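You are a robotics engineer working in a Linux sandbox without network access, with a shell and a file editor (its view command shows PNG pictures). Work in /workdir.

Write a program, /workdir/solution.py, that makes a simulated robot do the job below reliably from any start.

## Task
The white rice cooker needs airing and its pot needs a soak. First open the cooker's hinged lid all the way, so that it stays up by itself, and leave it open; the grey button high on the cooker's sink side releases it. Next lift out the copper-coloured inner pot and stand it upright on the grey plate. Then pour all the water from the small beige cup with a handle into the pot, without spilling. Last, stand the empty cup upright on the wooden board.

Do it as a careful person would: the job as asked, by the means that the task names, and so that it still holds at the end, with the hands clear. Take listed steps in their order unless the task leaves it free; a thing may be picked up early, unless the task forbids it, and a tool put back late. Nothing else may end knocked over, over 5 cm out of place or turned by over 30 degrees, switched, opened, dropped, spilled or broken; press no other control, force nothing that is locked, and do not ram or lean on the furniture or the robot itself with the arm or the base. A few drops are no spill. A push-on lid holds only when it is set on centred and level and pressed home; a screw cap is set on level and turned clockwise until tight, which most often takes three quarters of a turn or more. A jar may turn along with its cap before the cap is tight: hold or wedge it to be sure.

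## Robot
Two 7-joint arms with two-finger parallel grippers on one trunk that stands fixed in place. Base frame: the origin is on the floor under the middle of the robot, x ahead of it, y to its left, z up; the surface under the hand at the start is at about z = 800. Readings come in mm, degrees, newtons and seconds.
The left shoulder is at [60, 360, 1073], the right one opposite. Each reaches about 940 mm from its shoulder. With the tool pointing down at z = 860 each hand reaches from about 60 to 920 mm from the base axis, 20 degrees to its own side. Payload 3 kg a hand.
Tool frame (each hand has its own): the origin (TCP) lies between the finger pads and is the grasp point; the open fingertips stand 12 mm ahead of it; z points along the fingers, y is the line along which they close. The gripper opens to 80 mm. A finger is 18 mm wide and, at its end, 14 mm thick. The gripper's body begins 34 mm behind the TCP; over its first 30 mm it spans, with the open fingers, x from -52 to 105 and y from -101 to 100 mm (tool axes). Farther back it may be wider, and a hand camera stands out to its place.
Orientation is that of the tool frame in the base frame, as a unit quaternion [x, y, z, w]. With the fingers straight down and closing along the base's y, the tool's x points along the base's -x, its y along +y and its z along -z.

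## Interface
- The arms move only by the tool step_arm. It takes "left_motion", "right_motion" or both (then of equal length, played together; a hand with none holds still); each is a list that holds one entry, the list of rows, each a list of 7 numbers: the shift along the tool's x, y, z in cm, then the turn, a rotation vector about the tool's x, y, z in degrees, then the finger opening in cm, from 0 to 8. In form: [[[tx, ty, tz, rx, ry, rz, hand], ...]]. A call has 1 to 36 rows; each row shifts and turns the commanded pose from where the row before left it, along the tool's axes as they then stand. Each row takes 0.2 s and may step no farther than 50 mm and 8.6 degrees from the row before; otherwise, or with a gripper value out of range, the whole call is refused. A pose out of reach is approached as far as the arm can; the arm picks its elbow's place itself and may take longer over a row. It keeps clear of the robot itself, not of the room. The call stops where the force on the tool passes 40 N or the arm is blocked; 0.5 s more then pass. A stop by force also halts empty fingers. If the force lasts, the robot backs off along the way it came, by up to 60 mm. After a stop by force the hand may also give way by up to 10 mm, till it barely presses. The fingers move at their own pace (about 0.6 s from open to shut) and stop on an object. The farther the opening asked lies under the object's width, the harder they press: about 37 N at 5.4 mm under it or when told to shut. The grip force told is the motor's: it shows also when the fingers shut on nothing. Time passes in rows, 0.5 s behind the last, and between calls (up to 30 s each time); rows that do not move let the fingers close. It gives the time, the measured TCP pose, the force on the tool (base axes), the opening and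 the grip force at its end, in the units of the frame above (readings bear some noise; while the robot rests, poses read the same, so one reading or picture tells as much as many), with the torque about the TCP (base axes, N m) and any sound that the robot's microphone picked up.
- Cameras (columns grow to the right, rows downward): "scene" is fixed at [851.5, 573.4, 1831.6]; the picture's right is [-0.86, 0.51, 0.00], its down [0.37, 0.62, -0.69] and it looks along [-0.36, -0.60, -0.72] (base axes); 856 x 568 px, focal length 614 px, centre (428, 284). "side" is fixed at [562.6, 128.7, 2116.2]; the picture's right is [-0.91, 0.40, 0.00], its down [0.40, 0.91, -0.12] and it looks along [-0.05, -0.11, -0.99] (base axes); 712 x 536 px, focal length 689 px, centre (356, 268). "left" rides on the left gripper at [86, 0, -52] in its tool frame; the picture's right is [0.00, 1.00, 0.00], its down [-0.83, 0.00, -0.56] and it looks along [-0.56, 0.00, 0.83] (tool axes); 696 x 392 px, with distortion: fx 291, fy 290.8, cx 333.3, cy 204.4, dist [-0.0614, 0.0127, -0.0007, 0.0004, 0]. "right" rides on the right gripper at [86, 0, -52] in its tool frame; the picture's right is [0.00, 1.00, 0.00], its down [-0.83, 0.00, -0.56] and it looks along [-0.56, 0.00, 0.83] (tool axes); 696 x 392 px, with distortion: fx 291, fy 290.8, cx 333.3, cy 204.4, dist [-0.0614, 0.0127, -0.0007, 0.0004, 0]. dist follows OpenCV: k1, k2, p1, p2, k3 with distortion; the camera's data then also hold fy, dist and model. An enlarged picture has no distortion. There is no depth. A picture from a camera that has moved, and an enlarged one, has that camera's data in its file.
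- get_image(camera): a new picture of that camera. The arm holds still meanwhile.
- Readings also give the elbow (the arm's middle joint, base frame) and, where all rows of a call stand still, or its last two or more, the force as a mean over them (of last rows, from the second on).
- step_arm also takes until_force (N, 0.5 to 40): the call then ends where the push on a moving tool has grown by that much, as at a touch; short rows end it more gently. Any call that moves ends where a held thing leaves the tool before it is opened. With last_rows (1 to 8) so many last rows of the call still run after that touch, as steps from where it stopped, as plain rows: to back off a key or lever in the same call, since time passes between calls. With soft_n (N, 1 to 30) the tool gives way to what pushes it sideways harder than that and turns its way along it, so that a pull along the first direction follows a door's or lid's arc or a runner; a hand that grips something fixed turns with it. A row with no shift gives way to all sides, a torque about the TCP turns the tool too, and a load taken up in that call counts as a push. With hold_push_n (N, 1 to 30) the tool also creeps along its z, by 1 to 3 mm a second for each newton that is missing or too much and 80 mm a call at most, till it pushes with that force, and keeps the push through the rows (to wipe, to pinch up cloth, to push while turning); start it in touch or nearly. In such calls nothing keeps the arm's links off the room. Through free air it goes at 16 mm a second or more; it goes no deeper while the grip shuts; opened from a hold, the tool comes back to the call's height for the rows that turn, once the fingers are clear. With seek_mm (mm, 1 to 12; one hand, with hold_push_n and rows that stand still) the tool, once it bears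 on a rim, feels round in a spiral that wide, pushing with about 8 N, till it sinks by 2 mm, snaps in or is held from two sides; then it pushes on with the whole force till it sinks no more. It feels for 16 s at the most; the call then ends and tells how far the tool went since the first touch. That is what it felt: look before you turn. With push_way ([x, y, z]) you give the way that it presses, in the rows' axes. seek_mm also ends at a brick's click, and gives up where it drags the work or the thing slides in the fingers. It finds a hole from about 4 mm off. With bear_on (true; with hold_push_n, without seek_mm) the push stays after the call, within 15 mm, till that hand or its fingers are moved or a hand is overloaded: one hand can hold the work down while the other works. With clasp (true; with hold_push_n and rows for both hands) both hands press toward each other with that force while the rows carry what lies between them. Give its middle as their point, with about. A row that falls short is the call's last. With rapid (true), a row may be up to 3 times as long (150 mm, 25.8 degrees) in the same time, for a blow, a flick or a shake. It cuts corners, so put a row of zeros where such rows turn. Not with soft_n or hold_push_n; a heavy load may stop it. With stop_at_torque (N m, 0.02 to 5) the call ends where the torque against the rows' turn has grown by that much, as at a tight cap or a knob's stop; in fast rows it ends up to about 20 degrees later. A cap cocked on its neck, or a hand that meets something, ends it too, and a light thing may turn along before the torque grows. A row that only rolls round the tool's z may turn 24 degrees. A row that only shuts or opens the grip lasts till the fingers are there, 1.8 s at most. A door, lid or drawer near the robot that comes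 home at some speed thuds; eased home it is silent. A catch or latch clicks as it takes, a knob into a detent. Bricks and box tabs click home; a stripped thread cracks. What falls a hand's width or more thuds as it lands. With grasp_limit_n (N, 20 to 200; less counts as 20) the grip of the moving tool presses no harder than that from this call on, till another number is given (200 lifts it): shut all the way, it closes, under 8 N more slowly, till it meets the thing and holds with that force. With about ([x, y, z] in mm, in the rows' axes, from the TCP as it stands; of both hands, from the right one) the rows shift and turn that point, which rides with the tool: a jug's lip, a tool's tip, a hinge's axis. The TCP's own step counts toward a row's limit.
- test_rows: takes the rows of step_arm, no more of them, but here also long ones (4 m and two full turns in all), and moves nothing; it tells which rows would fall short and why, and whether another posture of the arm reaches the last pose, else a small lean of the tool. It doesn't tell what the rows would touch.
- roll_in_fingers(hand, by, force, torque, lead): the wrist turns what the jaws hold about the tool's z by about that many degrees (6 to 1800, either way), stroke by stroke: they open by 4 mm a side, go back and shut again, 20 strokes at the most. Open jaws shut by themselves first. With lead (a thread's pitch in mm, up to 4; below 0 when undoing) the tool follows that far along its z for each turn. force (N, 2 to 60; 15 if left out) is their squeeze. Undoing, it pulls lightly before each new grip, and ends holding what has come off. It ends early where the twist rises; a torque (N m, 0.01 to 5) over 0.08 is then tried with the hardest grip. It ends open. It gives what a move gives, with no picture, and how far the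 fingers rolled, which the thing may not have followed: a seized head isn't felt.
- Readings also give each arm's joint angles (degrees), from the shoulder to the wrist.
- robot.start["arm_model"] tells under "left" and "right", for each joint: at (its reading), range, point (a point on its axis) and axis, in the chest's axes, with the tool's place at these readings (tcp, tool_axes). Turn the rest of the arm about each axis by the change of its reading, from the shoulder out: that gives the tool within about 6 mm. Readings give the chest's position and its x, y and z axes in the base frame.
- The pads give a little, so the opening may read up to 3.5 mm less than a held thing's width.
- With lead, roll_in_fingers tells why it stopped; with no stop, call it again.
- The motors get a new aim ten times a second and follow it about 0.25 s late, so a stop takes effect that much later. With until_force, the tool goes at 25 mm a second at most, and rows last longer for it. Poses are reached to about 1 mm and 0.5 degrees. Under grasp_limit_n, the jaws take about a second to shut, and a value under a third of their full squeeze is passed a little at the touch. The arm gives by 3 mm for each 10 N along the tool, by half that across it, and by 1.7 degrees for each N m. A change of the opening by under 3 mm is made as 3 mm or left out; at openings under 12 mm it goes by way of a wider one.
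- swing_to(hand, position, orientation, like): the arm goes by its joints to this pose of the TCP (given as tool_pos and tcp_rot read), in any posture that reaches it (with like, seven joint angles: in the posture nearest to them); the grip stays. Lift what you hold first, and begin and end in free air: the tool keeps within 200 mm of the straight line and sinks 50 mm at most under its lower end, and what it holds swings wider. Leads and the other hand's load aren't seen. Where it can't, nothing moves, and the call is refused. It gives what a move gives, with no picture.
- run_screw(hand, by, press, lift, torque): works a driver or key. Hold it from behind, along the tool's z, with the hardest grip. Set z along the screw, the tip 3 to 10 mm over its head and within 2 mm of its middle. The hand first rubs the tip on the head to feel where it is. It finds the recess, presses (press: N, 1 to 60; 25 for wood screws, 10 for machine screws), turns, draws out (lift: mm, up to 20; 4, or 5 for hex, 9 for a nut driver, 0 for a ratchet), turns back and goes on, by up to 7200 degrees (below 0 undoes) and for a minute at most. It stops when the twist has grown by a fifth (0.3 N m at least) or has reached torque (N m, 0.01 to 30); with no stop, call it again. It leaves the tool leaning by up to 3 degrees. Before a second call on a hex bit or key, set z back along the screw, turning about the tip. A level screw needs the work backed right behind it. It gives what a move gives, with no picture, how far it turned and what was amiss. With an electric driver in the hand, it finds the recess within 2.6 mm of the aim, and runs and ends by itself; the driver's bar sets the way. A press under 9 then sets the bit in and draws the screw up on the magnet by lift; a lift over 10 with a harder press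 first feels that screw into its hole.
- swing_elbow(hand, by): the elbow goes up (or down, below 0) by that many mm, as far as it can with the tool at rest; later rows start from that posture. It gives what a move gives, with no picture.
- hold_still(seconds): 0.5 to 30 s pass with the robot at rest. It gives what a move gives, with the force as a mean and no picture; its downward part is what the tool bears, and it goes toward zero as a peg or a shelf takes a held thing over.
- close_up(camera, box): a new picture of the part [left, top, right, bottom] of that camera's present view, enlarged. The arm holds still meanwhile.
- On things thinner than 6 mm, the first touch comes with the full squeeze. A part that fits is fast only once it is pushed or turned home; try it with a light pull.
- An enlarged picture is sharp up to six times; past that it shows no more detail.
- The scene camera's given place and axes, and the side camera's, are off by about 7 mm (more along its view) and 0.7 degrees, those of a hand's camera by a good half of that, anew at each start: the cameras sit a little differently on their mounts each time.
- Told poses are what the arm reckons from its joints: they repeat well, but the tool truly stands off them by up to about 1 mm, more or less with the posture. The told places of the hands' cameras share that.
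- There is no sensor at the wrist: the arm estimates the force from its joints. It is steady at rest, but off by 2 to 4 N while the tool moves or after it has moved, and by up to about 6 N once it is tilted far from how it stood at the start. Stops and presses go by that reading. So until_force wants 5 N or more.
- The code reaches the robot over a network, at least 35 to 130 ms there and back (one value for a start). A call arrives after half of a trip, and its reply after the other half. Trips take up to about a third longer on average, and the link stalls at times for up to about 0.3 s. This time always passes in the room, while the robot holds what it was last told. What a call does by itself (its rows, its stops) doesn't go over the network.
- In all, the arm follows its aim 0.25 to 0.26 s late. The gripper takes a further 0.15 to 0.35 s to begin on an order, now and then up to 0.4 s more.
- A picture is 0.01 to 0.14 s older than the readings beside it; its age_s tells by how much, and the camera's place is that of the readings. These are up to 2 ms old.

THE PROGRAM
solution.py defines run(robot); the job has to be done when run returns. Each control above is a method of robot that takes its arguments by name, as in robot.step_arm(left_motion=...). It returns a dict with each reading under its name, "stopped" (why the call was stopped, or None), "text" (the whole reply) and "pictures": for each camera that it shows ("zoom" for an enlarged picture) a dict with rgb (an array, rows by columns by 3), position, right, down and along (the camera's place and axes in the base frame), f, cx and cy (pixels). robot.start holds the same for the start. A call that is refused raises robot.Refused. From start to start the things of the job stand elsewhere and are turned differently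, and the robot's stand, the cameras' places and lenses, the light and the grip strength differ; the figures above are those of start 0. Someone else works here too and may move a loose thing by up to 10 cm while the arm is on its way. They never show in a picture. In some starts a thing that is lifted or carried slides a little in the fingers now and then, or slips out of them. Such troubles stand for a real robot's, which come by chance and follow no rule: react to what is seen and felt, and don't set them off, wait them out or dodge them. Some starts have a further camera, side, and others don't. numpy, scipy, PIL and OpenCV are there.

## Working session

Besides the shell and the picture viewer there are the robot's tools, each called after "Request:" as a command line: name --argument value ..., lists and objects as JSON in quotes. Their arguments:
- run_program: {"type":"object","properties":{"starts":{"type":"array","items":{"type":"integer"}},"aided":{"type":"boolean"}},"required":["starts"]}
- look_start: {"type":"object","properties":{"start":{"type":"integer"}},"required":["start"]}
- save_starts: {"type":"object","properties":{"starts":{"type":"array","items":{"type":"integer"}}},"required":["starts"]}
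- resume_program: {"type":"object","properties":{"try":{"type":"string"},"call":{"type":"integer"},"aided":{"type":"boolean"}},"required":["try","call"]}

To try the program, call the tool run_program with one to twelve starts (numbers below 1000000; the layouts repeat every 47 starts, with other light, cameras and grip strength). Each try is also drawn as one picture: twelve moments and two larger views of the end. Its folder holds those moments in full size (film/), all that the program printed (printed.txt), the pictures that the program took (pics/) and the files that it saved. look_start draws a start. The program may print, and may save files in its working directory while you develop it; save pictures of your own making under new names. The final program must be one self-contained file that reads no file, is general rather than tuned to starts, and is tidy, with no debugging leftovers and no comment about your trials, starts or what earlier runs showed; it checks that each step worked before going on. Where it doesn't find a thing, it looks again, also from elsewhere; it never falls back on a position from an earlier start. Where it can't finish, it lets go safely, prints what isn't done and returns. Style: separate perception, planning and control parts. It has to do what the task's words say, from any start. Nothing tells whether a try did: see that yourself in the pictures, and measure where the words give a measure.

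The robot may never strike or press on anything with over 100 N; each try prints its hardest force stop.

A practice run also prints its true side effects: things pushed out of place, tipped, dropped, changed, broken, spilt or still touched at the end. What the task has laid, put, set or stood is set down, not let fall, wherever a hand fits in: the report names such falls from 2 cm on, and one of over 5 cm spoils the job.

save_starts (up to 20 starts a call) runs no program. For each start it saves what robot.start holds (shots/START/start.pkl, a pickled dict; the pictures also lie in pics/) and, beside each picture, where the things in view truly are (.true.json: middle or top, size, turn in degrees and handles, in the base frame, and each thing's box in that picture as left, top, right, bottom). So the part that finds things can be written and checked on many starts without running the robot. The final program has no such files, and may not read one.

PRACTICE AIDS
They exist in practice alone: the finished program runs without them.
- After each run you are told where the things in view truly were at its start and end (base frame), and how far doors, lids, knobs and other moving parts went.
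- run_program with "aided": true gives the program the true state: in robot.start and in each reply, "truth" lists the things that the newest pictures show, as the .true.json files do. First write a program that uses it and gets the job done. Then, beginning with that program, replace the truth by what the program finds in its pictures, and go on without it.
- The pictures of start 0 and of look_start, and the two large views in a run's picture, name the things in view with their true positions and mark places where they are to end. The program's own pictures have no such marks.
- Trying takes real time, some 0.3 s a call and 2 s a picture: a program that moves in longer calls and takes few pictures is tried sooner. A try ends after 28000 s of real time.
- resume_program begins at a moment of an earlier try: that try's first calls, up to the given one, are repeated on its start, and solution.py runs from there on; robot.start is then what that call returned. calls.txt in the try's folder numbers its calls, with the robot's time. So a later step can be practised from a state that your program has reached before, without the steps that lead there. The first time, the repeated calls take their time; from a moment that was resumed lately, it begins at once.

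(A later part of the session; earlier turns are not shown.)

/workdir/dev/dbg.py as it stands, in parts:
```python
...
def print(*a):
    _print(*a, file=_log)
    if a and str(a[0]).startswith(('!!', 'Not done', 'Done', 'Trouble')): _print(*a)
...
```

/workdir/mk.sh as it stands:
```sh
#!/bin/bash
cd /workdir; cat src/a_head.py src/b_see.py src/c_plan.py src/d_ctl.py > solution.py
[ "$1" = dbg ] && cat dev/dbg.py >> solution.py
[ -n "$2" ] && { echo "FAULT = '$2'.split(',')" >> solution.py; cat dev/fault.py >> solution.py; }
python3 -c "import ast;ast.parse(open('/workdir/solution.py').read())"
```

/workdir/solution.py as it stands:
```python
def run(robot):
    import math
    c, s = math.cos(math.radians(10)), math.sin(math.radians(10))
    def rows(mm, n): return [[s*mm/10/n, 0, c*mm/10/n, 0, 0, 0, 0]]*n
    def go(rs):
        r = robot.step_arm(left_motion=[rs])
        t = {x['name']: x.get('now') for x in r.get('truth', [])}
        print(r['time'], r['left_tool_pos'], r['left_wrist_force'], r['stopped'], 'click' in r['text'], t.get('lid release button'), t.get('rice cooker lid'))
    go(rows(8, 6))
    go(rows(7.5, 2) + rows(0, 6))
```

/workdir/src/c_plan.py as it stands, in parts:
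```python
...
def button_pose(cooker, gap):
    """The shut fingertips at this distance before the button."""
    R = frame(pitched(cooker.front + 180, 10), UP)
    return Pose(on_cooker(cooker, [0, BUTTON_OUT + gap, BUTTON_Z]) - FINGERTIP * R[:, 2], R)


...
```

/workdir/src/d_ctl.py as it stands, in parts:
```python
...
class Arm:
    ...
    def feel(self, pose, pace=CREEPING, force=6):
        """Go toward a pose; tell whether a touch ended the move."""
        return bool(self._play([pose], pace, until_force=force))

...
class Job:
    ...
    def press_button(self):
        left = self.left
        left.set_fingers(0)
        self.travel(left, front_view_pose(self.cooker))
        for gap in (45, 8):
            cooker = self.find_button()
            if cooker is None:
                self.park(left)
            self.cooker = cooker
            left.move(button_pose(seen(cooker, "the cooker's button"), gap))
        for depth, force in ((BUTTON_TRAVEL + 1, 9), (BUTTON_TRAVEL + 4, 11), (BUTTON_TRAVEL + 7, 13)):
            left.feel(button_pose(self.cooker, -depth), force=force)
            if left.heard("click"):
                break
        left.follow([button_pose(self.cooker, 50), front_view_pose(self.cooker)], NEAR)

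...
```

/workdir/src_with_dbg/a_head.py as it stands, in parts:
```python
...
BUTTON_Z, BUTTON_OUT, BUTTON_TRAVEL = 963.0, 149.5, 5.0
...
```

Request:
resume_program --try "runs/031_start97" --call 9 --aided true

```text
start 97: the program ran to its end; ended at 15 s after 2 calls; force stops 0; side effects: lid button is still touched; picture: runs/038_start97/film.png
truly, at the start (base frame, mm): rice cooker lid middle [717.0, 110.0, 1016.0], turned to 1.5 degrees (shut 0.0, open 86.0); side plate middle [296.0, 279.0, 810.0], turned -103.0 degrees; cup middle [341.0, 87.0, 834.0], turned 157.0 degrees; wooden board middle [447.0, -287.0, 806.0], turned -83.0 degrees; rice paddle middle [776.0, -232.0, 1054.0], turned 90.0 degrees
truly, at the end (base frame, mm): rice cooker lid middle [739.0, -29.0, 1121.0], turned to 86.0 degrees (shut 0.0, open 86.0); inner pot middle [717.0, 111.0, 926.0], turned -91.0 degrees; side plate middle [296.0, 279.0, 810.0], turned -103.0 degrees; cup middle [341.0, 87.0, 834.0], turned 157.0 degrees; wooden board middle [447.0, -287.0, 806.0], turned -83.0 degrees; lid release button middle [696.0, 244.0, 963.0], slid to 5.0 (shut 0.0, open 5.0); cook lever middle [693.0, 263.0, 885.0], slid to -0.0 (shut 0.0, open 14.0); rice cooker middle [717.0, 112.0, 894.0], turned -81.0 degrees; steel pot lid middle [821.0, 382.0, 811.0], turned -90.0 degrees; plush cloth middle [518.0, 122.0, 806.0], its own corners [[429.0, 241.0, 803.0], [433.0, 7.0, 804.0], [495.0, 4.0, 808.0], [468.0, 239.0, 809.0]], 58% lying open; deep bowl middle [821.0, 381.0, 740.0], turned -90.0 degrees; jar lid middle [798.0, 515.0, 753.0], turned -90.0 degrees; tap knob middle [916.0, 532.0, 998.0], turned to 0.0 degrees (shut 0.0, open 180.0); food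 box lid middle [852.0, 499.0, 743.0], turned -34.0 degrees; cast pot lid middle [986.0, 69.0, 914.0], turned -78.0 degrees; right soap box clip middle [1030.0, 284.0, 832.0], turned to 60.0 degrees (shut 0.0, open 90.0)
truly, parts that move: rice cooker lid turns from 0 (shut) to 86 (open) degrees: 1.5 at the start, 1.5 to 86 on the way, 86 at the end; lid release button slides from 0 (shut) to 5 (open) mm: -0 at the start, -0 to 5 on the way, 5 at the end; cook lever slides from 0 (shut) to 14 (open) mm: -0 at the start, -0 to -0 on the way, -0 at the end; tap knob turns from 0 (shut) to 180 (open) degrees: 0 at the start, 0 to 0 on the way, 0 at the end; right soap box clip turns from 0 (shut) to 90 (open) degrees: 60 at the start, 60 to 60 on the way, 60 at the end
12.6 [691.8, 270.4, 964.0] [-0.1, 4.0, -1.9] None False 0.7 1.5
14.7 [692.7, 265.8, 964.4] [-0.2, 7.9, 0.1] None True 5.0 86.0
```

```bash
cd /workdir && python3 - <<'E'
p='src/d_ctl.py'; s=open(p).read()
a="""        for depth, force in ((BUTTON_TRAVEL + 1, 9), (BUTTON_TRAVEL + 4, 11), (BUTTON_TRAVEL + 7, 13)):
            left.feel(button_pose(self.cooker, -depth), force=force)
"""
b="""        for beyond, force in ((-1, 9), (1.5, 9), (4, 11), (7, 13)):
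            left.feel(button_pose(self.cooker, -BUTTON_TRAVEL - beyond), force=force)
"""
assert a in s; s=s.replace(a,b); open(p,'w').write(s)
E
./mk.sh; cp solution.py dev/solution_v_final2.py; tail -8 solution.py
```

```text
        self.reviewed = True


def run(robot):
    job = Job(robot)
    job.work()
    undone = job.undone()
    print(f"Not done: {', '.join(undone)}." if undone else "Done.")
```

Request:
run_program --starts '[20,21,22,23,24,25,26,27,28,29]' --aided false

```text
start 20: the program ran to its end; ended at 195 s after 95 calls; force stops 0; side effects: none; picture: runs/039_start20/film.png
truly, at the start (base frame, mm): rice cooker lid middle [767.0, 110.0, 1016.0], turned to 1.5 degrees (shut 0.0, open 86.0); side plate middle [320.0, 147.0, 810.0], turned -83.0 degrees; cup middle [408.0, -67.0, 834.0], turned 78.0 degrees; wooden board middle [489.0, -349.0, 806.0], turned 64.0 degrees
truly, at the end (base frame, mm): rice cooker lid middle [789.0, -29.0, 1121.0], turned to 86.0 degrees (shut 0.0, open 86.0); inner pot middle [325.0, 149.0, 871.0], turned 102.0 degrees; side plate middle [320.0, 147.0, 810.0], turned -83.0 degrees; cup middle [501.0, -349.0, 846.0], turned 11.0 degrees; wooden board middle [489.0, -349.0, 806.0], turned 64.0 degrees
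truly, parts that move: rice cooker lid turns from 0 (shut) to 86 (open) degrees: 1.5 at the start, 1.5 to 86 on the way, 86 at the end; lid release button slides from 0 (shut) to 5 (open) mm: -0 at the start, -0 to 5 on the way, -0 at the end; cook lever slides from 0 (shut) to 14 (open) mm: -0 at the start, -0 to -0 on the way, -0 at the end; tap knob turns from 0 (shut) to 180 (open) degrees: 0 at the start, 0 to 0 on the way, 0 at the end; soap pump slides from 0 (shut) to 16 (open) mm: -0 at the start, -0 to -0 on the way, -0 at the end; right soap box clip turns from 0 (shut) to 90 (open) degrees: 60 at the start, 60 to 60 on the way, 60 at the end; stove knob turns from 0 (shut) to 160 (open) degrees: 0 at the start, 0 to 0 on the way, 0 at the end; pot sensor slides from 0 (shut) to 5 (open) mm: -0 at the start, -0 to -0 on the way, -0 at the end
Done.

start 21: the program ran to its end; ended at 234 s after 121 calls; force stops 0; side effects: none; picture: runs/039_start21/film.png
truly, at the start (base frame, mm): rice cooker lid middle [767.0, 110.0, 1016.0], turned to 1.5 degrees (shut 0.0, open 86.0); side plate middle [311.0, 289.0, 810.0], turned 79.0 degrees; cup middle [398.0, 55.0, 834.0], turned -99.0 degrees; wooden board middle [496.0, -356.0, 806.0], turned 57.0 degrees
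truly, at the end (base frame, mm): rice cooker lid middle [789.0, -29.0, 1121.0], turned to 86.0 degrees (shut 0.0, open 86.0); inner pot middle [312.0, 296.0, 871.0], turned 119.0 degrees; side plate middle [312.0, 288.0, 810.0], turned 80.0 degrees; cup middle [506.0, -346.0, 846.0], turned 34.0 degrees; wooden board middle [496.0, -356.0, 806.0], turned 57.0 degrees
truly, parts that move: rice cooker lid turns from 0 (shut) to 86 (open) degrees: 1.5 at the start, 1.5 to 86 on the way, 86 at the end; lid release button slides from 0 (shut) to 5 (open) mm: -0 at the start, -0 to 5 on the way, -0 at the end; cook lever slides from 0 (shut) to 14 (open) mm: -0 at the start, -0 to -0 on the way, -0 at the end; tap knob turns from 0 (shut) to 180 (open) degrees: 0 at the start, 0 to 0 on the way, 0 at the end; soap pump slides from 0 (shut) to 16 (open) mm: -0 at the start, -0 to -0 on the way, -0 at the end; right soap box clip turns from 0 (shut) to 90 (open) degrees: 60 at the start, 60 to 60 on the way, 60 at the end; stove knob turns from 0 (shut) to 160 (open) degrees: 0 at the start, 0 to 0 on the way, 0 at the end; pot sensor slides from 0 (shut) to 5 (open) mm: -0 at the start, -0 to -0 on the way, -0 at the end
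Trouble: the pot slipped out of the left hand.
Trouble: the cup slipped out of the right hand.
Done.

start 22: the program ran to its end; ended at 196 s after 94 calls; force stops 0; side effects: none; picture: runs/039_start22/film.png
truly, at the start (base frame, mm): rice cooker lid middle [717.0, 110.0, 1016.0], turned to 1.5 degrees (shut 0.0, open 86.0); side plate middle [287.0, 113.0, 810.0], turned -147.0 degrees; cup middle [246.0, -176.0, 834.0], turned 2.0 degrees; wooden board middle [499.0, -261.0, 806.0], turned 22.0 degrees
truly, at the end (base frame, mm): rice cooker lid middle [739.0, -29.0, 1121.0], turned to 86.0 degrees (shut 0.0, open 86.0); inner pot middle [287.0, 113.0, 870.0], turned 102.0 degrees; side plate middle [287.0, 113.0, 810.0], turned -147.0 degrees; cup middle [488.0, -278.0, 846.0], turned -116.0 degrees; wooden board middle [499.0, -261.0, 806.0], turned 22.0 degrees; rice paddle middle [776.0, -232.0, 1054.0], turned 90.0 degrees; lid release button middle [695.0, 249.0, 963.0], slid to -0.0 (shut 0.0, open 5.0)
truly, parts that move: rice cooker lid turns from 0 (shut) to 86 (open) degrees: 1.5 at the start, 1.5 to 86 on the way, 86 at the end; lid release button slides from 0 (shut) to 5 (open) mm: -0 at the start, -0 to 4.7 on the way, -0 at the end; cook lever slides from 0 (shut) to 14 (open) mm: -0 at the start, -0 to -0 on the way, -0 at the end; tap knob turns from 0 (shut) to 180 (open) degrees: 0 at the start, 0 to 0 on the way, 0 at the end; soap pump slides from 0 (shut) to 16 (open) mm: -0 at the start, -0 to -0 on the way, -0 at the end; right soap box clip turns from 0 (shut) to 90 (open) degrees: 60 at the start, 60 to 60 on the way, 60 at the end; stove knob turns from 0 (shut) to 160 (open) degrees: 0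 at the start, 0 to 0 on the way, 0 at the end
Done.

start 23: the program ran to its end; ended at 290 s after 153 calls; force stops 0; side effects: none; picture: runs/039_start23/film.png
truly, at the start (base frame, mm): rice cooker lid middle [767.0, 160.0, 1016.0], turned to 1.5 degrees (shut 0.0, open 86.0); side plate middle [342.0, 134.0, 810.0], turned 19.0 degrees; cup middle [387.0, -89.0, 834.0], turned 12.0 degrees; wooden board middle [454.0, -334.0, 806.0], turned -134.0 degrees
truly, at the end (base frame, mm): rice cooker lid middle [789.0, 21.0, 1121.0], turned to 86.0 degrees (shut 0.0, open 86.0); inner pot middle [341.0, 131.0, 870.0], turned -168.0 degrees; side plate middle [342.0, 132.0, 810.0], turned 19.0 degrees; cup middle [470.0, -340.0, 846.0], turned -10.0 degrees; wooden board middle [454.0, -334.0, 806.0], turned -134.0 degrees
truly, parts that move: rice cooker lid turns from 0 (shut) to 86 (open) degrees: 1.5 at the start, 1.5 to 86 on the way, 86 at the end; lid release button slides from 0 (shut) to 5 (open) mm: -0 at the start, -0 to 4.3 on the way, -0 at the end; cook lever slides from 0 (shut) to 14 (open) mm: -0 at the start, -0 to -0 on the way, -0 at the end; tap knob turns from 0 (shut) to 180 (open) degrees: 0 at the start, 0 to 0 on the way, 0 at the end; soap pump slides from 0 (shut) to 16 (open) mm: -0 at the start, -0 to -0 on the way, -0 at the end; right soap box clip turns from 0 (shut) to 90 (open) degrees: 60 at the start, 60 to 60 on the way, 60 at the end; stove knob turns from 0 (shut) to 160 (open) degrees: 0 at the start, 0 to 0 on the way, 0 at the end; pot sensor slides from 0 (shut) to 5 (open) mm: -0 at the start, -0 to -0 on the way, -0 at the end
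Trouble: the pot slipped out of the right hand.
Trouble: the pot slipped out of the right hand.
Trouble: the pot slipped out of the right hand.
Trouble: the pot slipped out of the right hand.
Done.

start 24: the program ran to its end; ended at 218 s after 104 calls; force stops 0; side effects: none; picture: runs/039_start24/film.png
truly, at the start (base frame, mm): rice cooker lid middle [767.0, 160.0, 1016.0], turned to 1.5 degrees (shut 0.0, open 86.0); side plate middle [342.0, 272.0, 810.0], turned -13.0 degrees; cup middle [381.0, -7.0, 834.0], turned -98.0 degrees; wooden board middle [555.0, -297.0, 809.0], turned -55.0 degrees
truly, at the end (base frame, mm): rice cooker lid middle [789.0, 21.0, 1121.0], turned to 86.0 degrees (shut 0.0, open 86.0); inner pot middle [338.0, 272.0, 871.0], turned 116.0 degrees; side plate middle [343.0, 272.0, 810.0], turned -14.0 degrees; cup middle [547.0, -317.0, 850.0], turned -103.0 degrees; wooden board middle [555.0, -297.0, 809.0], turned -55.0 degrees
truly, parts that move: rice cooker lid turns from 0 (shut) to 86 (open) degrees: 1.5 at the start, 1.5 to 86 on the way, 86 at the end; lid release button slides from 0 (shut) to 5 (open) mm: -0 at the start, -0 to 5 on the way, -0 at the end; cook lever slides from 0 (shut) to 14 (open) mm: -0 at the start, -0 to -0 on the way, -0 at the end; tap knob turns from 0 (shut) to 180 (open) degrees: 0 at the start, 0 to 0 on the way, 0 at the end; soap pump slides from 0 (shut) to 16 (open) mm: -0 at the start, -0 to -0 on the way, -0 at the end; right soap box clip turns from 0 (shut) to 90 (open) degrees: 60 at the start, 60 to 60 on the way, 60 at the end; stove knob turns from 0 (shut) to 160 (open) degrees: 0 at the start, 0 to 0 on the way, 0 at the end; pot sensor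 slides from 0 (shut) to 5 (open) mm: -0 at the start, -0 to -0 on the way, -0 at the end
Done.

start 25: the program ran to its end; ended at 190 s after 98 calls; force stops 0; side effects: none; picture: runs/039_start25/film.png
truly, at the start (base frame, mm): rice cooker lid middle [817.0, 60.0, 1016.0], turned to 1.5 degrees (shut 0.0, open 86.0); side plate middle [368.0, 185.0, 810.0], turned 5.0 degrees; cup middle [462.0, -374.0, 834.0], turned -104.0 degrees; wooden board middle [633.0, -361.0, 806.0], turned -79.0 degrees
truly, at the end (base frame, mm): rice cooker lid middle [839.0, -79.0, 1121.0], turned to 86.0 degrees (shut 0.0, open 86.0); inner pot middle [368.0, 184.0, 870.0], turned 103.0 degrees; side plate middle [369.0, 185.0, 810.0], turned 4.0 degrees; cup middle [621.0, -356.0, 846.0], turned 145.0 degrees; wooden board middle [633.0, -361.0, 806.0], turned -79.0 degrees
truly, parts that move: rice cooker lid turns from 0 (shut) to 86 (open) degrees: 1.5 at the start, 1.5 to 86 on the way, 86 at the end; lid release button slides from 0 (shut) to 5 (open) mm: -0 at the start, -0 to 4.6 on the way, -0 at the end; cook lever slides from 0 (shut) to 14 (open) mm: -0 at the start, -0 to -0 on the way, -0 at the end; tap knob turns from 0 (shut) to 180 (open) degrees: 0 at the start, 0 to 0 on the way, 0 at the end; soap pump slides from 0 (shut) to 16 (open) mm: -0 at the start, -0 to -0 on the way, -0 at the end; right soap box clip turns from 0 (shut) to 90 (open) degrees: 60 at the start, 60 to 60 on the way, 60 at the end; stove knob turns from 0 (shut) to 160 (open) degrees: 0 at the start, 0 to 0 on the way, 0 at the end
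Done.

start 26: the program ran to its end; ended at 188 s after 93 calls; force stops 0; side effects: none; picture: runs/039_start26/film.png
truly, at the start (base frame, mm): rice cooker lid middle [817.0, 110.0, 1016.0], turned to 1.5 degrees (shut 0.0, open 86.0); side plate middle [364.0, 62.0, 810.0], turned 4.0 degrees; cup middle [362.0, -132.0, 834.0], turned 134.0 degrees; wooden board middle [609.0, -331.0, 806.0], turned 38.0 degrees
truly, at the end (base frame, mm): rice cooker lid middle [839.0, -29.0, 1121.0], turned to 86.0 degrees (shut 0.0, open 86.0); inner pot middle [363.0, 59.0, 871.0], turned -168.0 degrees; side plate middle [364.0, 60.0, 810.0], turned 4.0 degrees; cup middle [622.0, -321.0, 846.0], turned 32.0 degrees; wooden board middle [609.0, -331.0, 806.0], turned 38.0 degrees
truly, parts that move: rice cooker lid turns from 0 (shut) to 86 (open) degrees: 1.5 at the start, 1.5 to 86 on the way, 86 at the end; lid release button slides from 0 (shut) to 5 (open) mm: -0 at the start, -0 to 5 on the way, -0 at the end; cook lever slides from 0 (shut) to 14 (open) mm: -0 at the start, -0 to -0 on the way, -0 at the end; tap knob turns from 0 (shut) to 180 (open) degrees: 0 at the start, 0 to 0 on the way, 0 at the end; soap pump slides from 0 (shut) to 16 (open) mm: -0 at the start, -0 to -0 on the way, -0 at the end; right soap box clip turns from 0 (shut) to 90 (open) degrees: 60 at the start, 60 to 60 on the way, 60 at the end; stove knob turns from 0 (shut) to 160 (open) degrees: 0 at the start, 0 to 0 on the way, 0 at the end
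Done.

start 27: the program ran to its end; ended at 195 s after 100 calls; force stops 0; side effects: none; picture: runs/039_start27/film.png
truly, at the start (base frame, mm): rice cooker lid middle [767.0, 160.0, 1016.0], turned to 1.5 degrees (shut 0.0, open 86.0); side plate middle [312.0, 274.0, 810.0], turned 105.0 degrees; cup middle [268.0, 77.0, 834.0], turned -66.0 degrees; wooden board middle [563.0, -248.0, 806.0], turned 132.0 degrees
truly, at the end (base frame, mm): rice cooker lid middle [789.0, 21.0, 1121.0], turned to 86.0 degrees (shut 0.0, open 86.0); inner pot middle [312.0, 275.0, 870.0], turned 117.0 degrees; side plate middle [313.0, 274.0, 810.0], turned 104.0 degrees; cup middle [558.0, -266.0, 846.0], turned -107.0 degrees; wooden board middle [563.0, -248.0, 806.0], turned 132.0 degrees
truly, parts that move: rice cooker lid turns from 0 (shut) to 86 (open) degrees: 1.5 at the start, 1.5 to 86 on the way, 86 at the end; lid release button slides from 0 (shut) to 5 (open) mm: -0 at the start, -0 to 5 on the way, -0 at the end; cook lever slides from 0 (shut) to 14 (open) mm: -0 at the start, -0 to -0 on the way, -0 at the end; tap knob turns from 0 (shut) to 180 (open) degrees: 0 at the start, 0 to 0 on the way, 0 at the end; soap pump slides from 0 (shut) to 16 (open) mm: -0 at the start, -0 to -0 on the way, -0 at the end; right soap box clip turns from 0 (shut) to 90 (open) degrees: 60 at the start, 60 to 60 on the way, 60 at the end; stove knob turns from 0 (shut) to 160 (open) degrees: 0 at the start, 0 to 0 on the way, 0 at the end; pot sensor slides from 0 (shut) to 5 (open) mm: -0 at the start, -0 to -0 on the way, -0 at the end
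Done.

start 28: the program ran to its end; ended at 216 s after 112 calls; force stops 0; side effects: none; picture: runs/039_start28/film.png
truly, at the start (base frame, mm): rice cooker lid middle [867.0, 110.0, 1016.0], turned to 1.5 degrees (shut 0.0, open 86.0); side plate middle [435.0, 296.0, 810.0], turned 84.0 degrees; cup middle [370.0, -300.0, 834.0], turned -69.0 degrees; wooden board middle [592.0, -335.0, 806.0], turned -159.0 degrees
truly, at the end (base frame, mm): rice cooker lid middle [889.0, -29.0, 1121.0], turned to 86.0 degrees (shut 0.0, open 86.0); inner pot middle [433.0, 296.0, 871.0], turned 131.0 degrees; side plate middle [435.0, 294.0, 810.0], turned 82.0 degrees; cup middle [580.0, -342.0, 846.0], turned -146.0 degrees; wooden board middle [592.0, -335.0, 806.0], turned -159.0 degrees
truly, parts that move: rice cooker lid turns from 0 (shut) to 86 (open) degrees: 1.5 at the start, 1.5 to 86 on the way, 86 at the end; lid release button slides from 0 (shut) to 5 (open) mm: -0 at the start, -0 to 3.1 on the way, -0 at the end; cook lever slides from 0 (shut) to 14 (open) mm: -0 at the start, -0 to -0 on the way, -0 at the end; tap knob turns from 0 (shut) to 180 (open) degrees: 0 at the start, 0 to 0 on the way, 0 at the end; soap pump slides from 0 (shut) to 16 (open) mm: -0 at the start, -0 to -0 on the way, -0 at the end; right soap box clip turns from 0 (shut) to 90 (open) degrees: 60 at the start, 60 to 60 on the way, 60 at the end; stove knob turns from 0 (shut) to 160 (open) degrees: 0 at the start, 0 to 0 on the way, 0 at the end
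Trouble: the cup slipped out of the right hand.
Done.

start 29: the program ran to its end; ended at 196 s after 99 calls; force stops 0; side effects: none; picture: runs/039_start29/film.png
truly, at the start (base frame, mm): rice cooker lid middle [817.0, 110.0, 1016.0], turned to 1.5 degrees (shut 0.0, open 86.0); side plate middle [383.0, 259.0, 810.0], turned 115.0 degrees; cup middle [414.0, -74.0, 834.0], turned -81.0 degrees; wooden board middle [470.0, -301.0, 806.0], turned 25.0 degrees
truly, at the end (base frame, mm): rice cooker lid middle [839.0, -29.0, 1121.0], turned to 86.0 degrees (shut 0.0, open 86.0); inner pot middle [381.0, 262.0, 871.0], turned 117.0 degrees; side plate middle [384.0, 258.0, 810.0], turned 114.0 degrees; cup middle [471.0, -316.0, 846.0], turned -61.0 degrees; wooden board middle [470.0, -301.0, 806.0], turned 25.0 degrees
truly, parts that move: rice cooker lid turns from 0 (shut) to 86 (open) degrees: 1.5 at the start, 1.5 to 86 on the way, 86 at the end; lid release button slides from 0 (shut) to 5 (open) mm: -0 at the start, -0 to 3.2 on the way, -0 at the end; cook lever slides from 0 (shut) to 14 (open) mm: -0 at the start, -0 to -0 on the way, -0 at the end; tap knob turns from 0 (shut) to 180 (open) degrees: 0 at the start, 0 to 0 on the way, 0 at the end; soap pump slides from 0 (shut) to 16 (open) mm: -0 at the start, -0 to -0 on the way, -0 at the end; right soap box clip turns from 0 (shut) to 90 (open) degrees: 60 at the start, 60 to 60 on the way, 60 at the end; stove knob turns from 0 (shut) to 160 (open) degrees: 0 at the start, 0 to 0 on the way, 0 at the end; pot sensor slides from 0 (shut) to 5 (open) mm: -0 at the start, -0 to -0 on the way, -0 at the end
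Done.
```

```bash
cd /workdir && python3 - <<'E'
from PIL import Image, ImageDraw
import glob
ims=[]
for s in range(20,30):
    f=sorted(glob.glob(f'runs/039_start{s}/film/*.png'))
    f=[x for x in f if x.split('/')[-1][:2]=='11'][0]
    im=Image.open(f).convert('RGB'); im=im.resize((480,int(480*im.height/im.width))); ImageDraw.Draw(im).text((4,4),str(s),fill='yellow'); ims.append(im)
H=max(i.height for i in ims)
M=Image.new('RGB',(480*4,H*3))
for k,i in enumerate(ims): M.paste(i,(480*(k%4),H*(k//4)))
M.save('dev/ends_039.png')
E
ls runs/039_start23/pics | grep png | tr '\n' ' '; ./mk.sh dbg
```

```text
000_left.png 000_right.png 000_scene.png 000_side.png 001_left.png 002_right.png 007_left.png 009_left.png 021_right.png 028_left.png 034_right.png 046_left.png 052_right.png 064_left.png 070_right.png 082_left.png 088_right.png 099_left.png 105_right.png 116_right.png 125_right.png 126_right.png 132_right.png 140_right.png 143_right.png 144_left.png 148_right.png 151_right.png 154_right.png 160_right.png 163_right.png 174_right.png 182_right.png 185_left.png 
```

View /workdir/dev/ends_039.png

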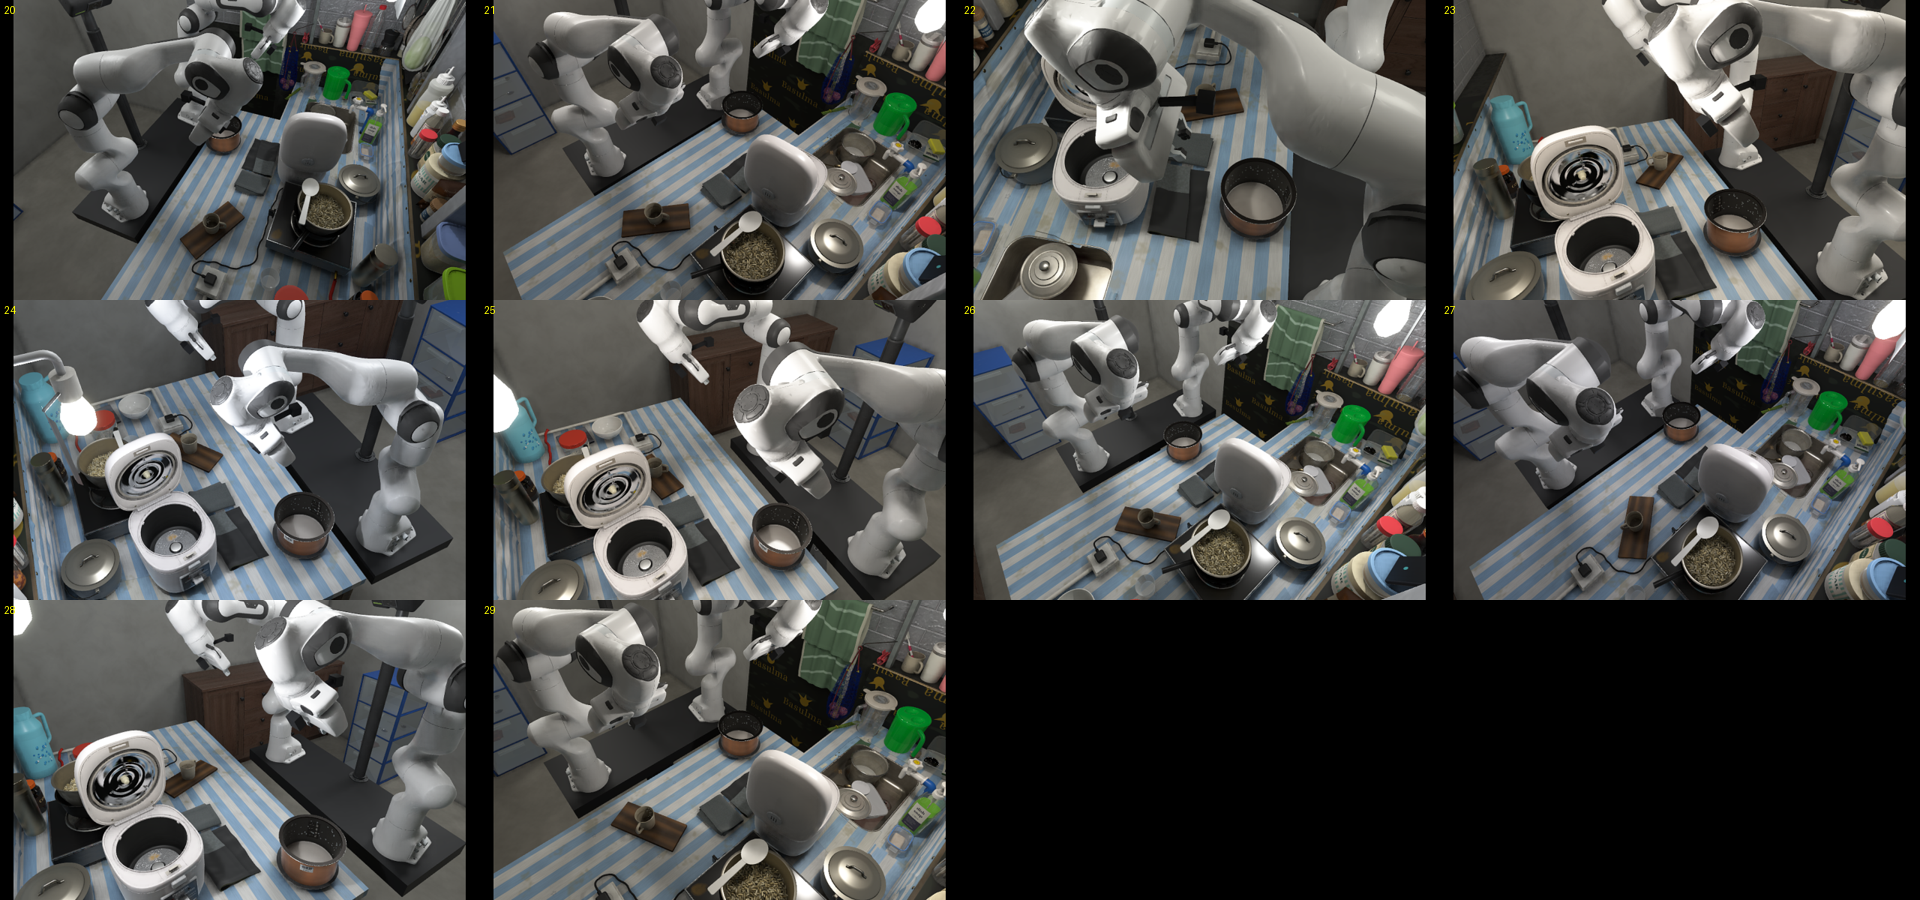

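Request:
run_program --starts '[23]' --aided true

```text
start 23: the program ran to its end; ended at 286 s after 151 calls; force stops 0; side effects: none; picture: runs/040_start23/film.png
truly, at the start (base frame, mm): rice cooker lid middle [767.0, 160.0, 1016.0], turned to 1.5 degrees (shut 0.0, open 86.0); side plate middle [342.0, 134.0, 810.0], turned 19.0 degrees; cup middle [387.0, -89.0, 834.0], turned 12.0 degrees; wooden board middle [454.0, -334.0, 806.0], turned -134.0 degrees
truly, at the end (base frame, mm): rice cooker lid middle [789.0, 22.0, 1121.0], turned to 86.0 degrees (shut 0.0, open 86.0); inner pot middle [341.0, 132.0, 870.0], turned 101.0 degrees; side plate middle [342.0, 134.0, 810.0], turned 19.0 degrees; cup middle [469.0, -340.0, 846.0], turned -10.0 degrees; wooden board middle [454.0, -334.0, 806.0], turned -134.0 degrees
truly, parts that move: rice cooker lid turns from 0 (shut) to 86 (open) degrees: 1.5 at the start, 1.5 to 86 on the way, 86 at the end; lid release button slides from 0 (shut) to 5 (open) mm: -0 at the start, -0 to 4.9 on the way, -0 at the end; cook lever slides from 0 (shut) to 14 (open) mm: -0 at the start, -0 to -0 on the way, -0 at the end; tap knob turns from 0 (shut) to 180 (open) degrees: 0 at the start, 0 to 0 on the way, 0 at the end; soap pump slides from 0 (shut) to 16 (open) mm: -0 at the start, -0 to -0 on the way, -0 at the end; right soap box clip turns from 0 (shut) to 90 (open) degrees: 60 at the start, 60 to 60 on the way, 60 at the end; stove knob turns from 0 (shut) to 160 (open) degrees: 0 at the start, 0 to 0 on the way, 0 at the end; pot sensor slides from 0 (shut) to 5 (open) mm: -0 at the start, -0 to -0 on the way, -0 at the end
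Trouble: the pot slipped out of the right hand.
Trouble: the pot slipped out of the right hand.
Trouble: the pot slipped out of the right hand.
Trouble: the pot slipped out of the right hand.
Done.
```

```bash
cd /workdir && awk '/== lift_pot/{f=1} /== stand_pot/{f=0} f' runs/040_start23/log.txt | cut -c1-210
```

```text
== lift_pot
   27.3 l  2 p[ 720.8  455.3 1050.4] w30.0 F[-2  1  1] q[ -2  38 -31  86  79 104  53]  
   28.7 r  2 p[ 575.6   62.3 1100.3] w26.0 F[-1  2  2] q[ -18   13   56  116 -126   17 -149]  
   29.4 r  1 p[ 575.5   62.3 1101.3] w26.0 F[-1  2  2] q[ -18   13   56  116 -125   17 -149]  
   36.7 l 33 p[ 696.6  227.8 1105.5] w30.0 F[-2  0  1] q[  32   18  -24   90    7   73 -126]  
SEE 7 find_seated_pot -> ([767.6, 162.2, 986.0] [0.0, 0.0, 1.0]) | true [767.0, 162.0, 926.0] yaw -91.0 tilt 0 now None (0.2s) [0.0]
   38.9 l  7 p[ 698.8  226.6 1006.4] w30.0 F[-1  0  0] q[  30   23  -21   99    9   60 -127]  
   41.8 l 13 p[698.8 226.9 994. ] w30.0 F[-1  0  1] q[  30   24  -21  100   10   59 -127] stopped in row 12 (left hand): the force on the tool changed by as much as  
   43.3 l  2 p[699.  227.  994.2] w11.5 F[-1  0  0] q[  30   24  -21  100   10   59 -127]  
          held [764.0, 160.0, 926.0] yaw -93.0 tilt 0 now None in tool [-5.  93.3 68. ]
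   46.1 l 11 p[ 698.9  226.7 1048.2] w11.5 F[ 2 -3 -4] q[  30   20  -21   96    8   65 -126]  
          held [761.0, 163.0, 974.0] yaw -93.0 tilt 4 now None in tool [-4.3 88.9 74.2]
SEE 8 find_held_pot -> ([766.3, 158.8, 1033.6] [0.053, -0.054, 0.997]) | true [761.0, 163.0, 974.0] yaw -93.0 tilt 4 now None (0.4s) [0.0]
   48.3 r  6 p[ 642.7   93.7 1039.6] w26.0 F[0 2 1] q[  -8   33   50  104 -131   24 -156]  
   50.4 r  8 p[ 674.7  110.7 1036.8] w26.0 F[-1  2  1] q[  -5   40   49   96 -130   24 -162]  
   51.8 r  2 p[ 674.9  110.8 1037.1] w7.2 F[-1  1  2] q[  -5   40   49   96 -131   25 -160]  
          held [761.0, 163.0, 973.0] yaw -93.0 tilt 4 now None in tool [  6.  -17.1 118. ]
   53.2 l  2 p[ 698.5  227.1 1048.7] w30.5 F[-1 -1  0] q[  30   20  -21   96    8   65 -126] stopped in row 2 (right hand): the held thing left the tool; the commanded  
   54.8 r  2 p[ 674.5  110.7 1036.8] w26.0 F[1 1 2] q[  -5   40   49   96 -130   24 -162]  
Trouble: the pot slipped out of the right hand.
== withdraw
   57.9 l 13 p[ 698.1  227.7 1108.9] w30.5 F[-2  0 -1] q[  29   18  -20   90    7   73 -125]  
== withdraw
   60.9 r 12 p[ 625.9   85.1 1061.8] w26.0 F[0 2 1] q[ -10   28   52  107 -130   23 -154]  
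== lift_pot
   62.0 r  2 p[ 577.6   62.1 1100.7] w26.0 F[0 3 2] q[ -16   13   54  116 -127   17 -147]  
SEE 9 find_seated_pot -> ([766.3, 160.2, 986.0] [0.0, 0.0, 1.0]) | true [765.0, 160.0, 926.0] yaw -93.0 tilt 0 now None (0.1s) [0.0]
   64.1 l  7 p[ 698.   225.4 1005.8] w30.5 F[-1  1  2] q[  28   22  -18  100    8   59 -126]  
   67.3 l 13 p[697.4 224.7 994. ] w30.5 F[-1  1  2] q[  28   23  -18  100    8   58 -126] stopped in row 13 (left hand): the force on the tool changed by as much as  
   68.8 l  2 p[697.6 224.5 994.2] w11.5 F[0 0 1] q[  28   23  -18  100    8   58 -126]  
          held [765.0, 160.0, 926.0] yaw -93.0 tilt 0 now None in tool [-1.1 93.5 67.9]
   71.6 l 11 p[ 697.7  224.1 1047.3] w11.5 F[ 0 -1 -4] q[  28   20  -18   96    6   65 -125]  
          held [762.0, 163.0, 972.0] yaw -93.0 tilt 4 now None in tool [-0.8 88.7 75.3]
SEE 10 find_held_pot -> ([766.8, 158.4, 1032.1] [0.064, -0.053, 0.997]) | true [762.0, 163.0, 972.0] yaw -93.0 tilt 4 now None (0.4s) [0.0]
   73.8 r  6 p[ 642.2   93.9 1039.6] w26.0 F[-1  2  2] q[  -7   33   49  104 -132   24 -154]  
   75.9 r  8 p[ 676.   110.4 1036.8] w26.0 F[0 2 0] q[  -4   39   47   96 -129   24 -161]  
   77.3 r  2 p[ 676.6  110.  1037.2] w7.5 F[0 2 2] q[  -4   39   47   96 -130   24 -160]  
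          held [762.0, 163.0, 973.0] yaw -93.0 tilt 4 now None in tool [  7.1 -17.  117.8]
   78.8 l  2 p[ 697.4  224.  1047.9] w30.5 F[-2  1  0] q[  28   20  -18   96    6   65 -125] stopped in row 2 (right hand): the held thing left the tool; the commanded  
   80.1 r  2 p[ 675.6  110.1 1036.5] w26.0 F[-1  1  1] q[  -4   39   47   96 -129   24 -161]  
Trouble: the pot slipped out of the right hand.
== withdraw
   83.1 l 12 p[ 697.3  224.3 1108.2] w30.5 F[ 0  1 -1] q[  27   18  -17   90    5   73 -125]  
== withdraw
   86.2 r 13 p[ 627.3   84.5 1061.4] w26.0 F[0 2 1] q[  -9   27   50  107 -130   22 -153]  
== lift_pot
   87.2 r  2 p[ 576.8   60.1 1100.5] w26.0 F[0 1 1] q[ -14   12   52  116 -127   16 -147]  
SEE 11 find_seated_pot -> ([766.6, 161.6, 986.0] [0.0, 0.0, 1.0]) | true [766.0, 161.0, 926.0] yaw -93.0 tilt 0 now None (0.2s) [0.0]
   89.3 l  7 p[ 697.9  226.6 1006.4] w30.5 F[-1  1 -1] q[  26   22  -16  100    7   59 -126]  
   92.2 l 13 p[698.  226.2 993.8] w30.5 F[-2  2  0] q[  25   23  -15  100    7   58 -126] stopped in row 12 (left hand): the force on the tool changed by as much as  
   93.6 l  2 p[698.2 226.1 994. ] w11.5 F[-1  1  0] q[  25   23  -15  100    7   58 -126]  
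          held [765.0, 162.0, 926.0] yaw -93.0 tilt 0 now None in tool [-1.2 92.3 68.3]
   96.4 l 11 p[ 698.6  226.1 1048.2] w11.5 F[ 0 -2 -4] q[  25   20  -15   96    5   65 -125]  
          held [763.0, 165.0, 973.0] yaw -93.0 tilt 4 now None in tool [-0.7 88.7 75.3]
SEE 12 find_held_pot -> ([767.1, 160.3, 1033.3] [0.062, -0.051, 0.997]) | true [763.0, 165.0, 973.0] yaw -93.0 tilt 4 now None (0.4s) [0.0]
   98.7 r  7 p[ 642.8   95.4 1040.3] w26.0 F[-1  2  0] q[  -5   32   47  103 -131   24 -154]  
  100.9 r  8 p[ 676.7  111.1 1037.4] w26.0 F[-1  2  1] q[  -3   39   46   95 -128   23 -161]  
  102.2 r  2 p[ 677.2  111.  1037.5] w7.2 F[-1  2  2] q[  -3   39   46   95 -129   23 -160]  
          held [763.0, 165.0, 973.0] yaw -93.0 tilt 4 now None in tool [  7.5 -15.9 118.9]
  103.2 l  2 p[ 697.8  226.7 1049.2] w30.5 F[-1  0 -1] q[  25   20  -15   96    6   65 -125] stopped in row 2 (right hand): the held thing left the tool; the commanded  
  104.6 r  2 p[ 676.9  110.7 1037.3] w26.0 F[0 2 1] q[  -3   39   46   95 -128   23 -161]  
Trouble: the pot slipped out of the right hand.
== withdraw
  107.8 l 13 p[ 697.5  226.9 1109.5] w30.5 F[ 0  0 -1] q[  24   18  -15   90    5   73 -124]  
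== withdraw
  110.7 r 12 p[ 629.2   86.1 1062.4] w26.0 F[1 2 1] q[  -7   27   48  106 -128   21 -154]  
== lift_pot
  111.8 r  2 p[ 575.5   61.1 1101.6] w26.0 F[0 3 1] q[ -12   11   51  116 -126   16 -147]  
SEE 13 find_seated_pot -> ([771.4, 161.6, 986.0] [0.0, 0.0, 1.0]) | true [771.0, 161.0, 926.0] yaw -88.0 tilt 0 now None (0.2s) [0.0]
  114.0 l  7 p[ 702.5  226.7 1006.3] w30.5 F[-1  0 -1] q[  23   22  -13   98    6   60 -125]  
  116.9 l 13 p[702.6 226.9 993.6] w30.5 F[0 0 0] q[  23   23  -13   99    6   58 -125] stopped in row 12 (left hand): the force on the tool changed by as much as  
  118.5 l  2 p[702.5 226.7 993.8] w12.0 F[-1  0 -1] q[  23   23  -13   99    6   58 -125]  
          held [765.0, 157.0, 926.0] yaw -93.0 tilt 0 now None in tool [-7.8 93.2 68. ]
  121.2 l 11 p[ 703.4  225.9 1047.9] w11.8 F[ 0 -2 -7] q[  23   20  -13   95    5   65 -124]  
          held [763.0, 163.0, 970.0] yaw -93.0 tilt 6 now None in tool [-5.  86.4 78.1]
SEE 14 find_held_pot -> ([771.8, 157.6, 1027.8] [0.061, -0.104, 0.993]) | true [763.0, 163.0, 970.0] yaw -93.0 tilt 6 now None (0.4s) [0.0]
  123.6 r  7 p[ 647.3   92.2 1031.6] w26.0 F[-1  2  1] q[  -4   33   46  103 -132   23 -153]  
  125.8 r  8 p[ 680.9  109.5 1028.6] w26.0 F[0 1 2] q[  -2   39   44   94 -130   23 -160]  
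  127.1 r  2 p[ 680.8  109.  1029.1] w8.5 F[-1  0  3] q[  -2   39   44   94 -130   23 -159]  
          held [766.0, 165.0, 971.0] yaw -92.0 tilt 6 now None in tool [ 10.4 -10.  116.5]
  128.1 l  2 p[ 702.6  227.  1048.5] w29.8 F[-1 -1  0] q[  23   20  -13   95    5   65 -125] stopped in row 2 (right hand): the held thing left the tool; the commanded  
  129.5 r  2 p[ 681.1  109.4 1028.5] w26.0 F[0 1 0] q[  -2   39   44   94 -130   23 -160]  
Trouble: the pot slipped out of the right hand.
== withdraw
  132.4 l 12 p[ 702.7  226.9 1108.6] w29.8 F[-2  0  0] q[  22   18  -12   89    4   73 -124]  
== withdraw
  135.6 r 13 p[ 633.8   83.8 1053. ] w26.0 F[0 2 1] q[  -6   28   47  106 -131   22 -152]  
== lift_pot
  136.6 r  2 p[ 580.7   62.2 1100.5] w26.0 F[0 1 0] q[ -11   12   49  115 -126   16 -147]  
SEE 15 find_seated_pot -> ([768.3, 160.8, 986.0] [0.0, 0.0, 1.0]) | true [768.0, 160.0, 926.0] yaw -90.0 tilt 0 now None (0.2s) [0.0]
  138.8 l  7 p[ 699.2  225.4 1006. ] w29.8 F[-2  0  0] q[  21   22  -11   99    5   60 -124]  
  141.7 l 13 p[699.6 225.8 993.7] w29.5 F[-2  0  2] q[  21   23  -10  100    5   58 -124] stopped in row 12 (left hand): the force on the tool changed by as much as  
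  143.0 l  2 p[700.  225.9 993.9] w11.5 F[0 1 2] q[  21   23  -11  100    5   58 -124]  
          held [764.0, 158.0, 926.0] yaw -93.0 tilt 0 now None in tool [-5.6 93.1 67.9]
  145.9 l 12 p[ 699.7  225.  1046.7] w11.5 F[ 1 -1 -5] q[  21   20  -10   96    4   65 -124]  
          held [761.0, 162.0, 970.0] yaw -93.0 tilt 5 now None in tool [-4.1 87.8 76.8]
SEE 16 find_held_pot -> ([767.0, 156.4, 1029.8] [0.057, -0.08, 0.995]) | true [761.0, 162.0, 970.0] yaw -93.0 tilt 5 now None (0.4s) [0.0]
  148.4 r  7 p[ 643.2   92.  1034.2] w26.0 F[0 2 1] q[  -4   31   45  103 -133   23 -152]  
  150.7 r  8 p[ 676.7  108.1 1032.6] w26.0 F[-1  2  0] q[   0   37   42   95 -129   21 -158]  
  152.0 r  2 p[ 676.9  108.  1032.6] w8.0 F[-1  2  0] q[   0   37   42   95 -130   21 -157]  
          held [761.0, 163.0, 971.0] yaw -93.0 tilt 5 now None in tool [  9.2 -13.7 116.7]
  153.4 l  2 p[ 699.6  225.7 1048.2] w30.5 F[-1  1  0] q[  21   20  -10   96    4   65 -124]  
  155.8 l  9 p[ 704.   221.7 1004.7] w30.5 F[-2  0  0] q[  20   23  -10   98    4   60 -124]  
  157.1 l  2 p[ 704.1  222.1 1004.9] w3.0 F[-1  2  0] q[  21   23  -10   98    4   60 -123]  
          held [763.0, 158.0, 959.0] yaw -93.0 tilt 5 now None in tool [-7.1 86.8 45.8]
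  158.5 r  2 p[ 676.2  108.  1032.6] w26.5 F[-1  2  0] q[   0   37   42   95 -130   22 -157]  
  161.0 r  9 p[ 578.3   60.9 1101.1] w26.5 F[1 1 1] q[ -10   11   48  115 -127   15 -146]  
SEE 17 find_held_pot -> ([769.0, 158.3, 1017.0] [0.103, 0.03, 0.994]) | true [763.0, 158.0, 957.0] yaw -93.0 tilt 5 now None (0.4s) [0.0]
  163.6 l  4 p[ 704.9  224.3 1005.1] w3.0 F[-1 -1  0] q[  22   20  -10  103    0   52 -121]  
          held [767.0, 161.0, 962.0] yaw -93.0 tilt 1 now None in tool [-7.6 86.5 46.7]
  170.1 l 26 p[ 704.4  225.8 1132.1] w3.0 F[-1 -1 -3] q[  21   14  -10   92   -1   67 -121]  
          held [767.0, 162.0, 1090.0] yaw -93.0 tilt 2 now None in tool [-8.1 86.6 46.9]
```

```bash
cd /workdir && sed -n 28,34p runs/040_start23/calls.txt; cat > solution.py <<'E'
def run(robot):
    s = robot.start
    print(s["stopped"], s["time"], s["right_gripper_width"], s["right_grip_force"], s["right_wrist_force"], [l for l in s["text"].split("\n") if "heard" in l])
    print([(t['name'], t['centre'], t.get('tilt')) for t in s.get('truth', []) if t['name'] == 'inner pot'])
    robot.get_image(camera="right")
E
```

```text
28 46.1 s get_image
29 48.3 s step_arm
30 50.4 s step_arm
31 51.8 s step_arm
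32 53.2 s step_arm
33 54.8 s step_arm
34 57.9 s step_arm
```

Request:
resume_program --try "runs/040_start23" --call 32 --aided true

```text
start 23: the program ran to its end; ended at 53 s after 1 calls; force stops 0; side effects: none; picture: runs/041_start23/film.png
truly, at the start (base frame, mm): rice cooker lid middle [767.0, 160.0, 1016.0], turned to 1.5 degrees (shut 0.0, open 86.0); side plate middle [342.0, 134.0, 810.0], turned 19.0 degrees; cup middle [387.0, -89.0, 834.0], turned 12.0 degrees; wooden board middle [454.0, -334.0, 806.0], turned -134.0 degrees
truly, at the end (base frame, mm): rice cooker lid middle [789.0, 21.0, 1121.0], turned to 86.0 degrees (shut 0.0, open 86.0); inner pot middle [765.0, 160.0, 926.0], turned -93.0 degrees; side plate middle [342.0, 134.0, 810.0], turned 19.0 degrees; cup middle [387.0, -89.0, 834.0], turned 12.0 degrees; wooden board middle [454.0, -334.0, 806.0], turned -134.0 degrees; lid release button middle [745.0, 300.0, 963.0], slid to -0.0 (shut 0.0, open 5.0); rice cooker middle [767.0, 163.0, 894.0], turned -81.0 degrees; cook lever middle [743.0, 314.0, 885.0], slid to -0.0 (shut 0.0, open 14.0); plush cloth middle [568.0, 172.0, 806.0], its own corners [[479.0, 291.0, 803.0], [483.0, 57.0, 804.0], [545.0, 54.0, 808.0], [518.0, 289.0, 809.0]], 58% lying open; hand towel middle [569.0, -17.0, 811.0], its own corners [[490.0, -63.0, 803.0], [500.0, -68.0, 808.0], [504.0, -85.0, 809.0], [491.0, -61.0, 821.0]], 29% lying open; rice paddle middle [826.0, -182.0, 1054.0], turned 90.0 degrees; stove knob middle [711.0, -162.0, 850.0], turned to 0.0 degrees (shut 0.0, open 160.0); steel bowl middle [888.0, -174.0, 988.0], turned -90.0 degrees; steel pot lid middle [871.0, 432.0, 811.0], turned -90.0 degrees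; saucepan middle [871.0, -217.0, 966.0], turned -110.0 degrees; gas stove middle [880.0, -167.0, 861.0], turned -90.0 degrees
truly, parts that move: rice cooker lid turns from 0 (shut) to 86 (open) degrees: 1.5 at the start, 1.5 to 86 on the way, 86 at the end; lid release button slides from 0 (shut) to 5 (open) mm: -0 at the start, -0 to 4.9 on the way, -0 at the end; cook lever slides from 0 (shut) to 14 (open) mm: -0 at the start, -0 to -0 on the way, -0 at the end; tap knob turns from 0 (shut) to 180 (open) degrees: 0 at the start, 0 to 0 on the way, 0 at the end; soap pump slides from 0 (shut) to 16 (open) mm: -0 at the start, -0 to -0 on the way, -0 at the end; right soap box clip turns from 0 (shut) to 90 (open) degrees: 60 at the start, 60 to 60 on the way, 60 at the end; stove knob turns from 0 (shut) to 160 (open) degrees: 0 at the start, 0 to 0 on the way, 0 at the end
stopped in row 2 (right hand): the held thing left the tool; the commanded pose is now the measured one 53.2 0.0 17.4 [0.9, 1.4, 2.6] []
[]
```

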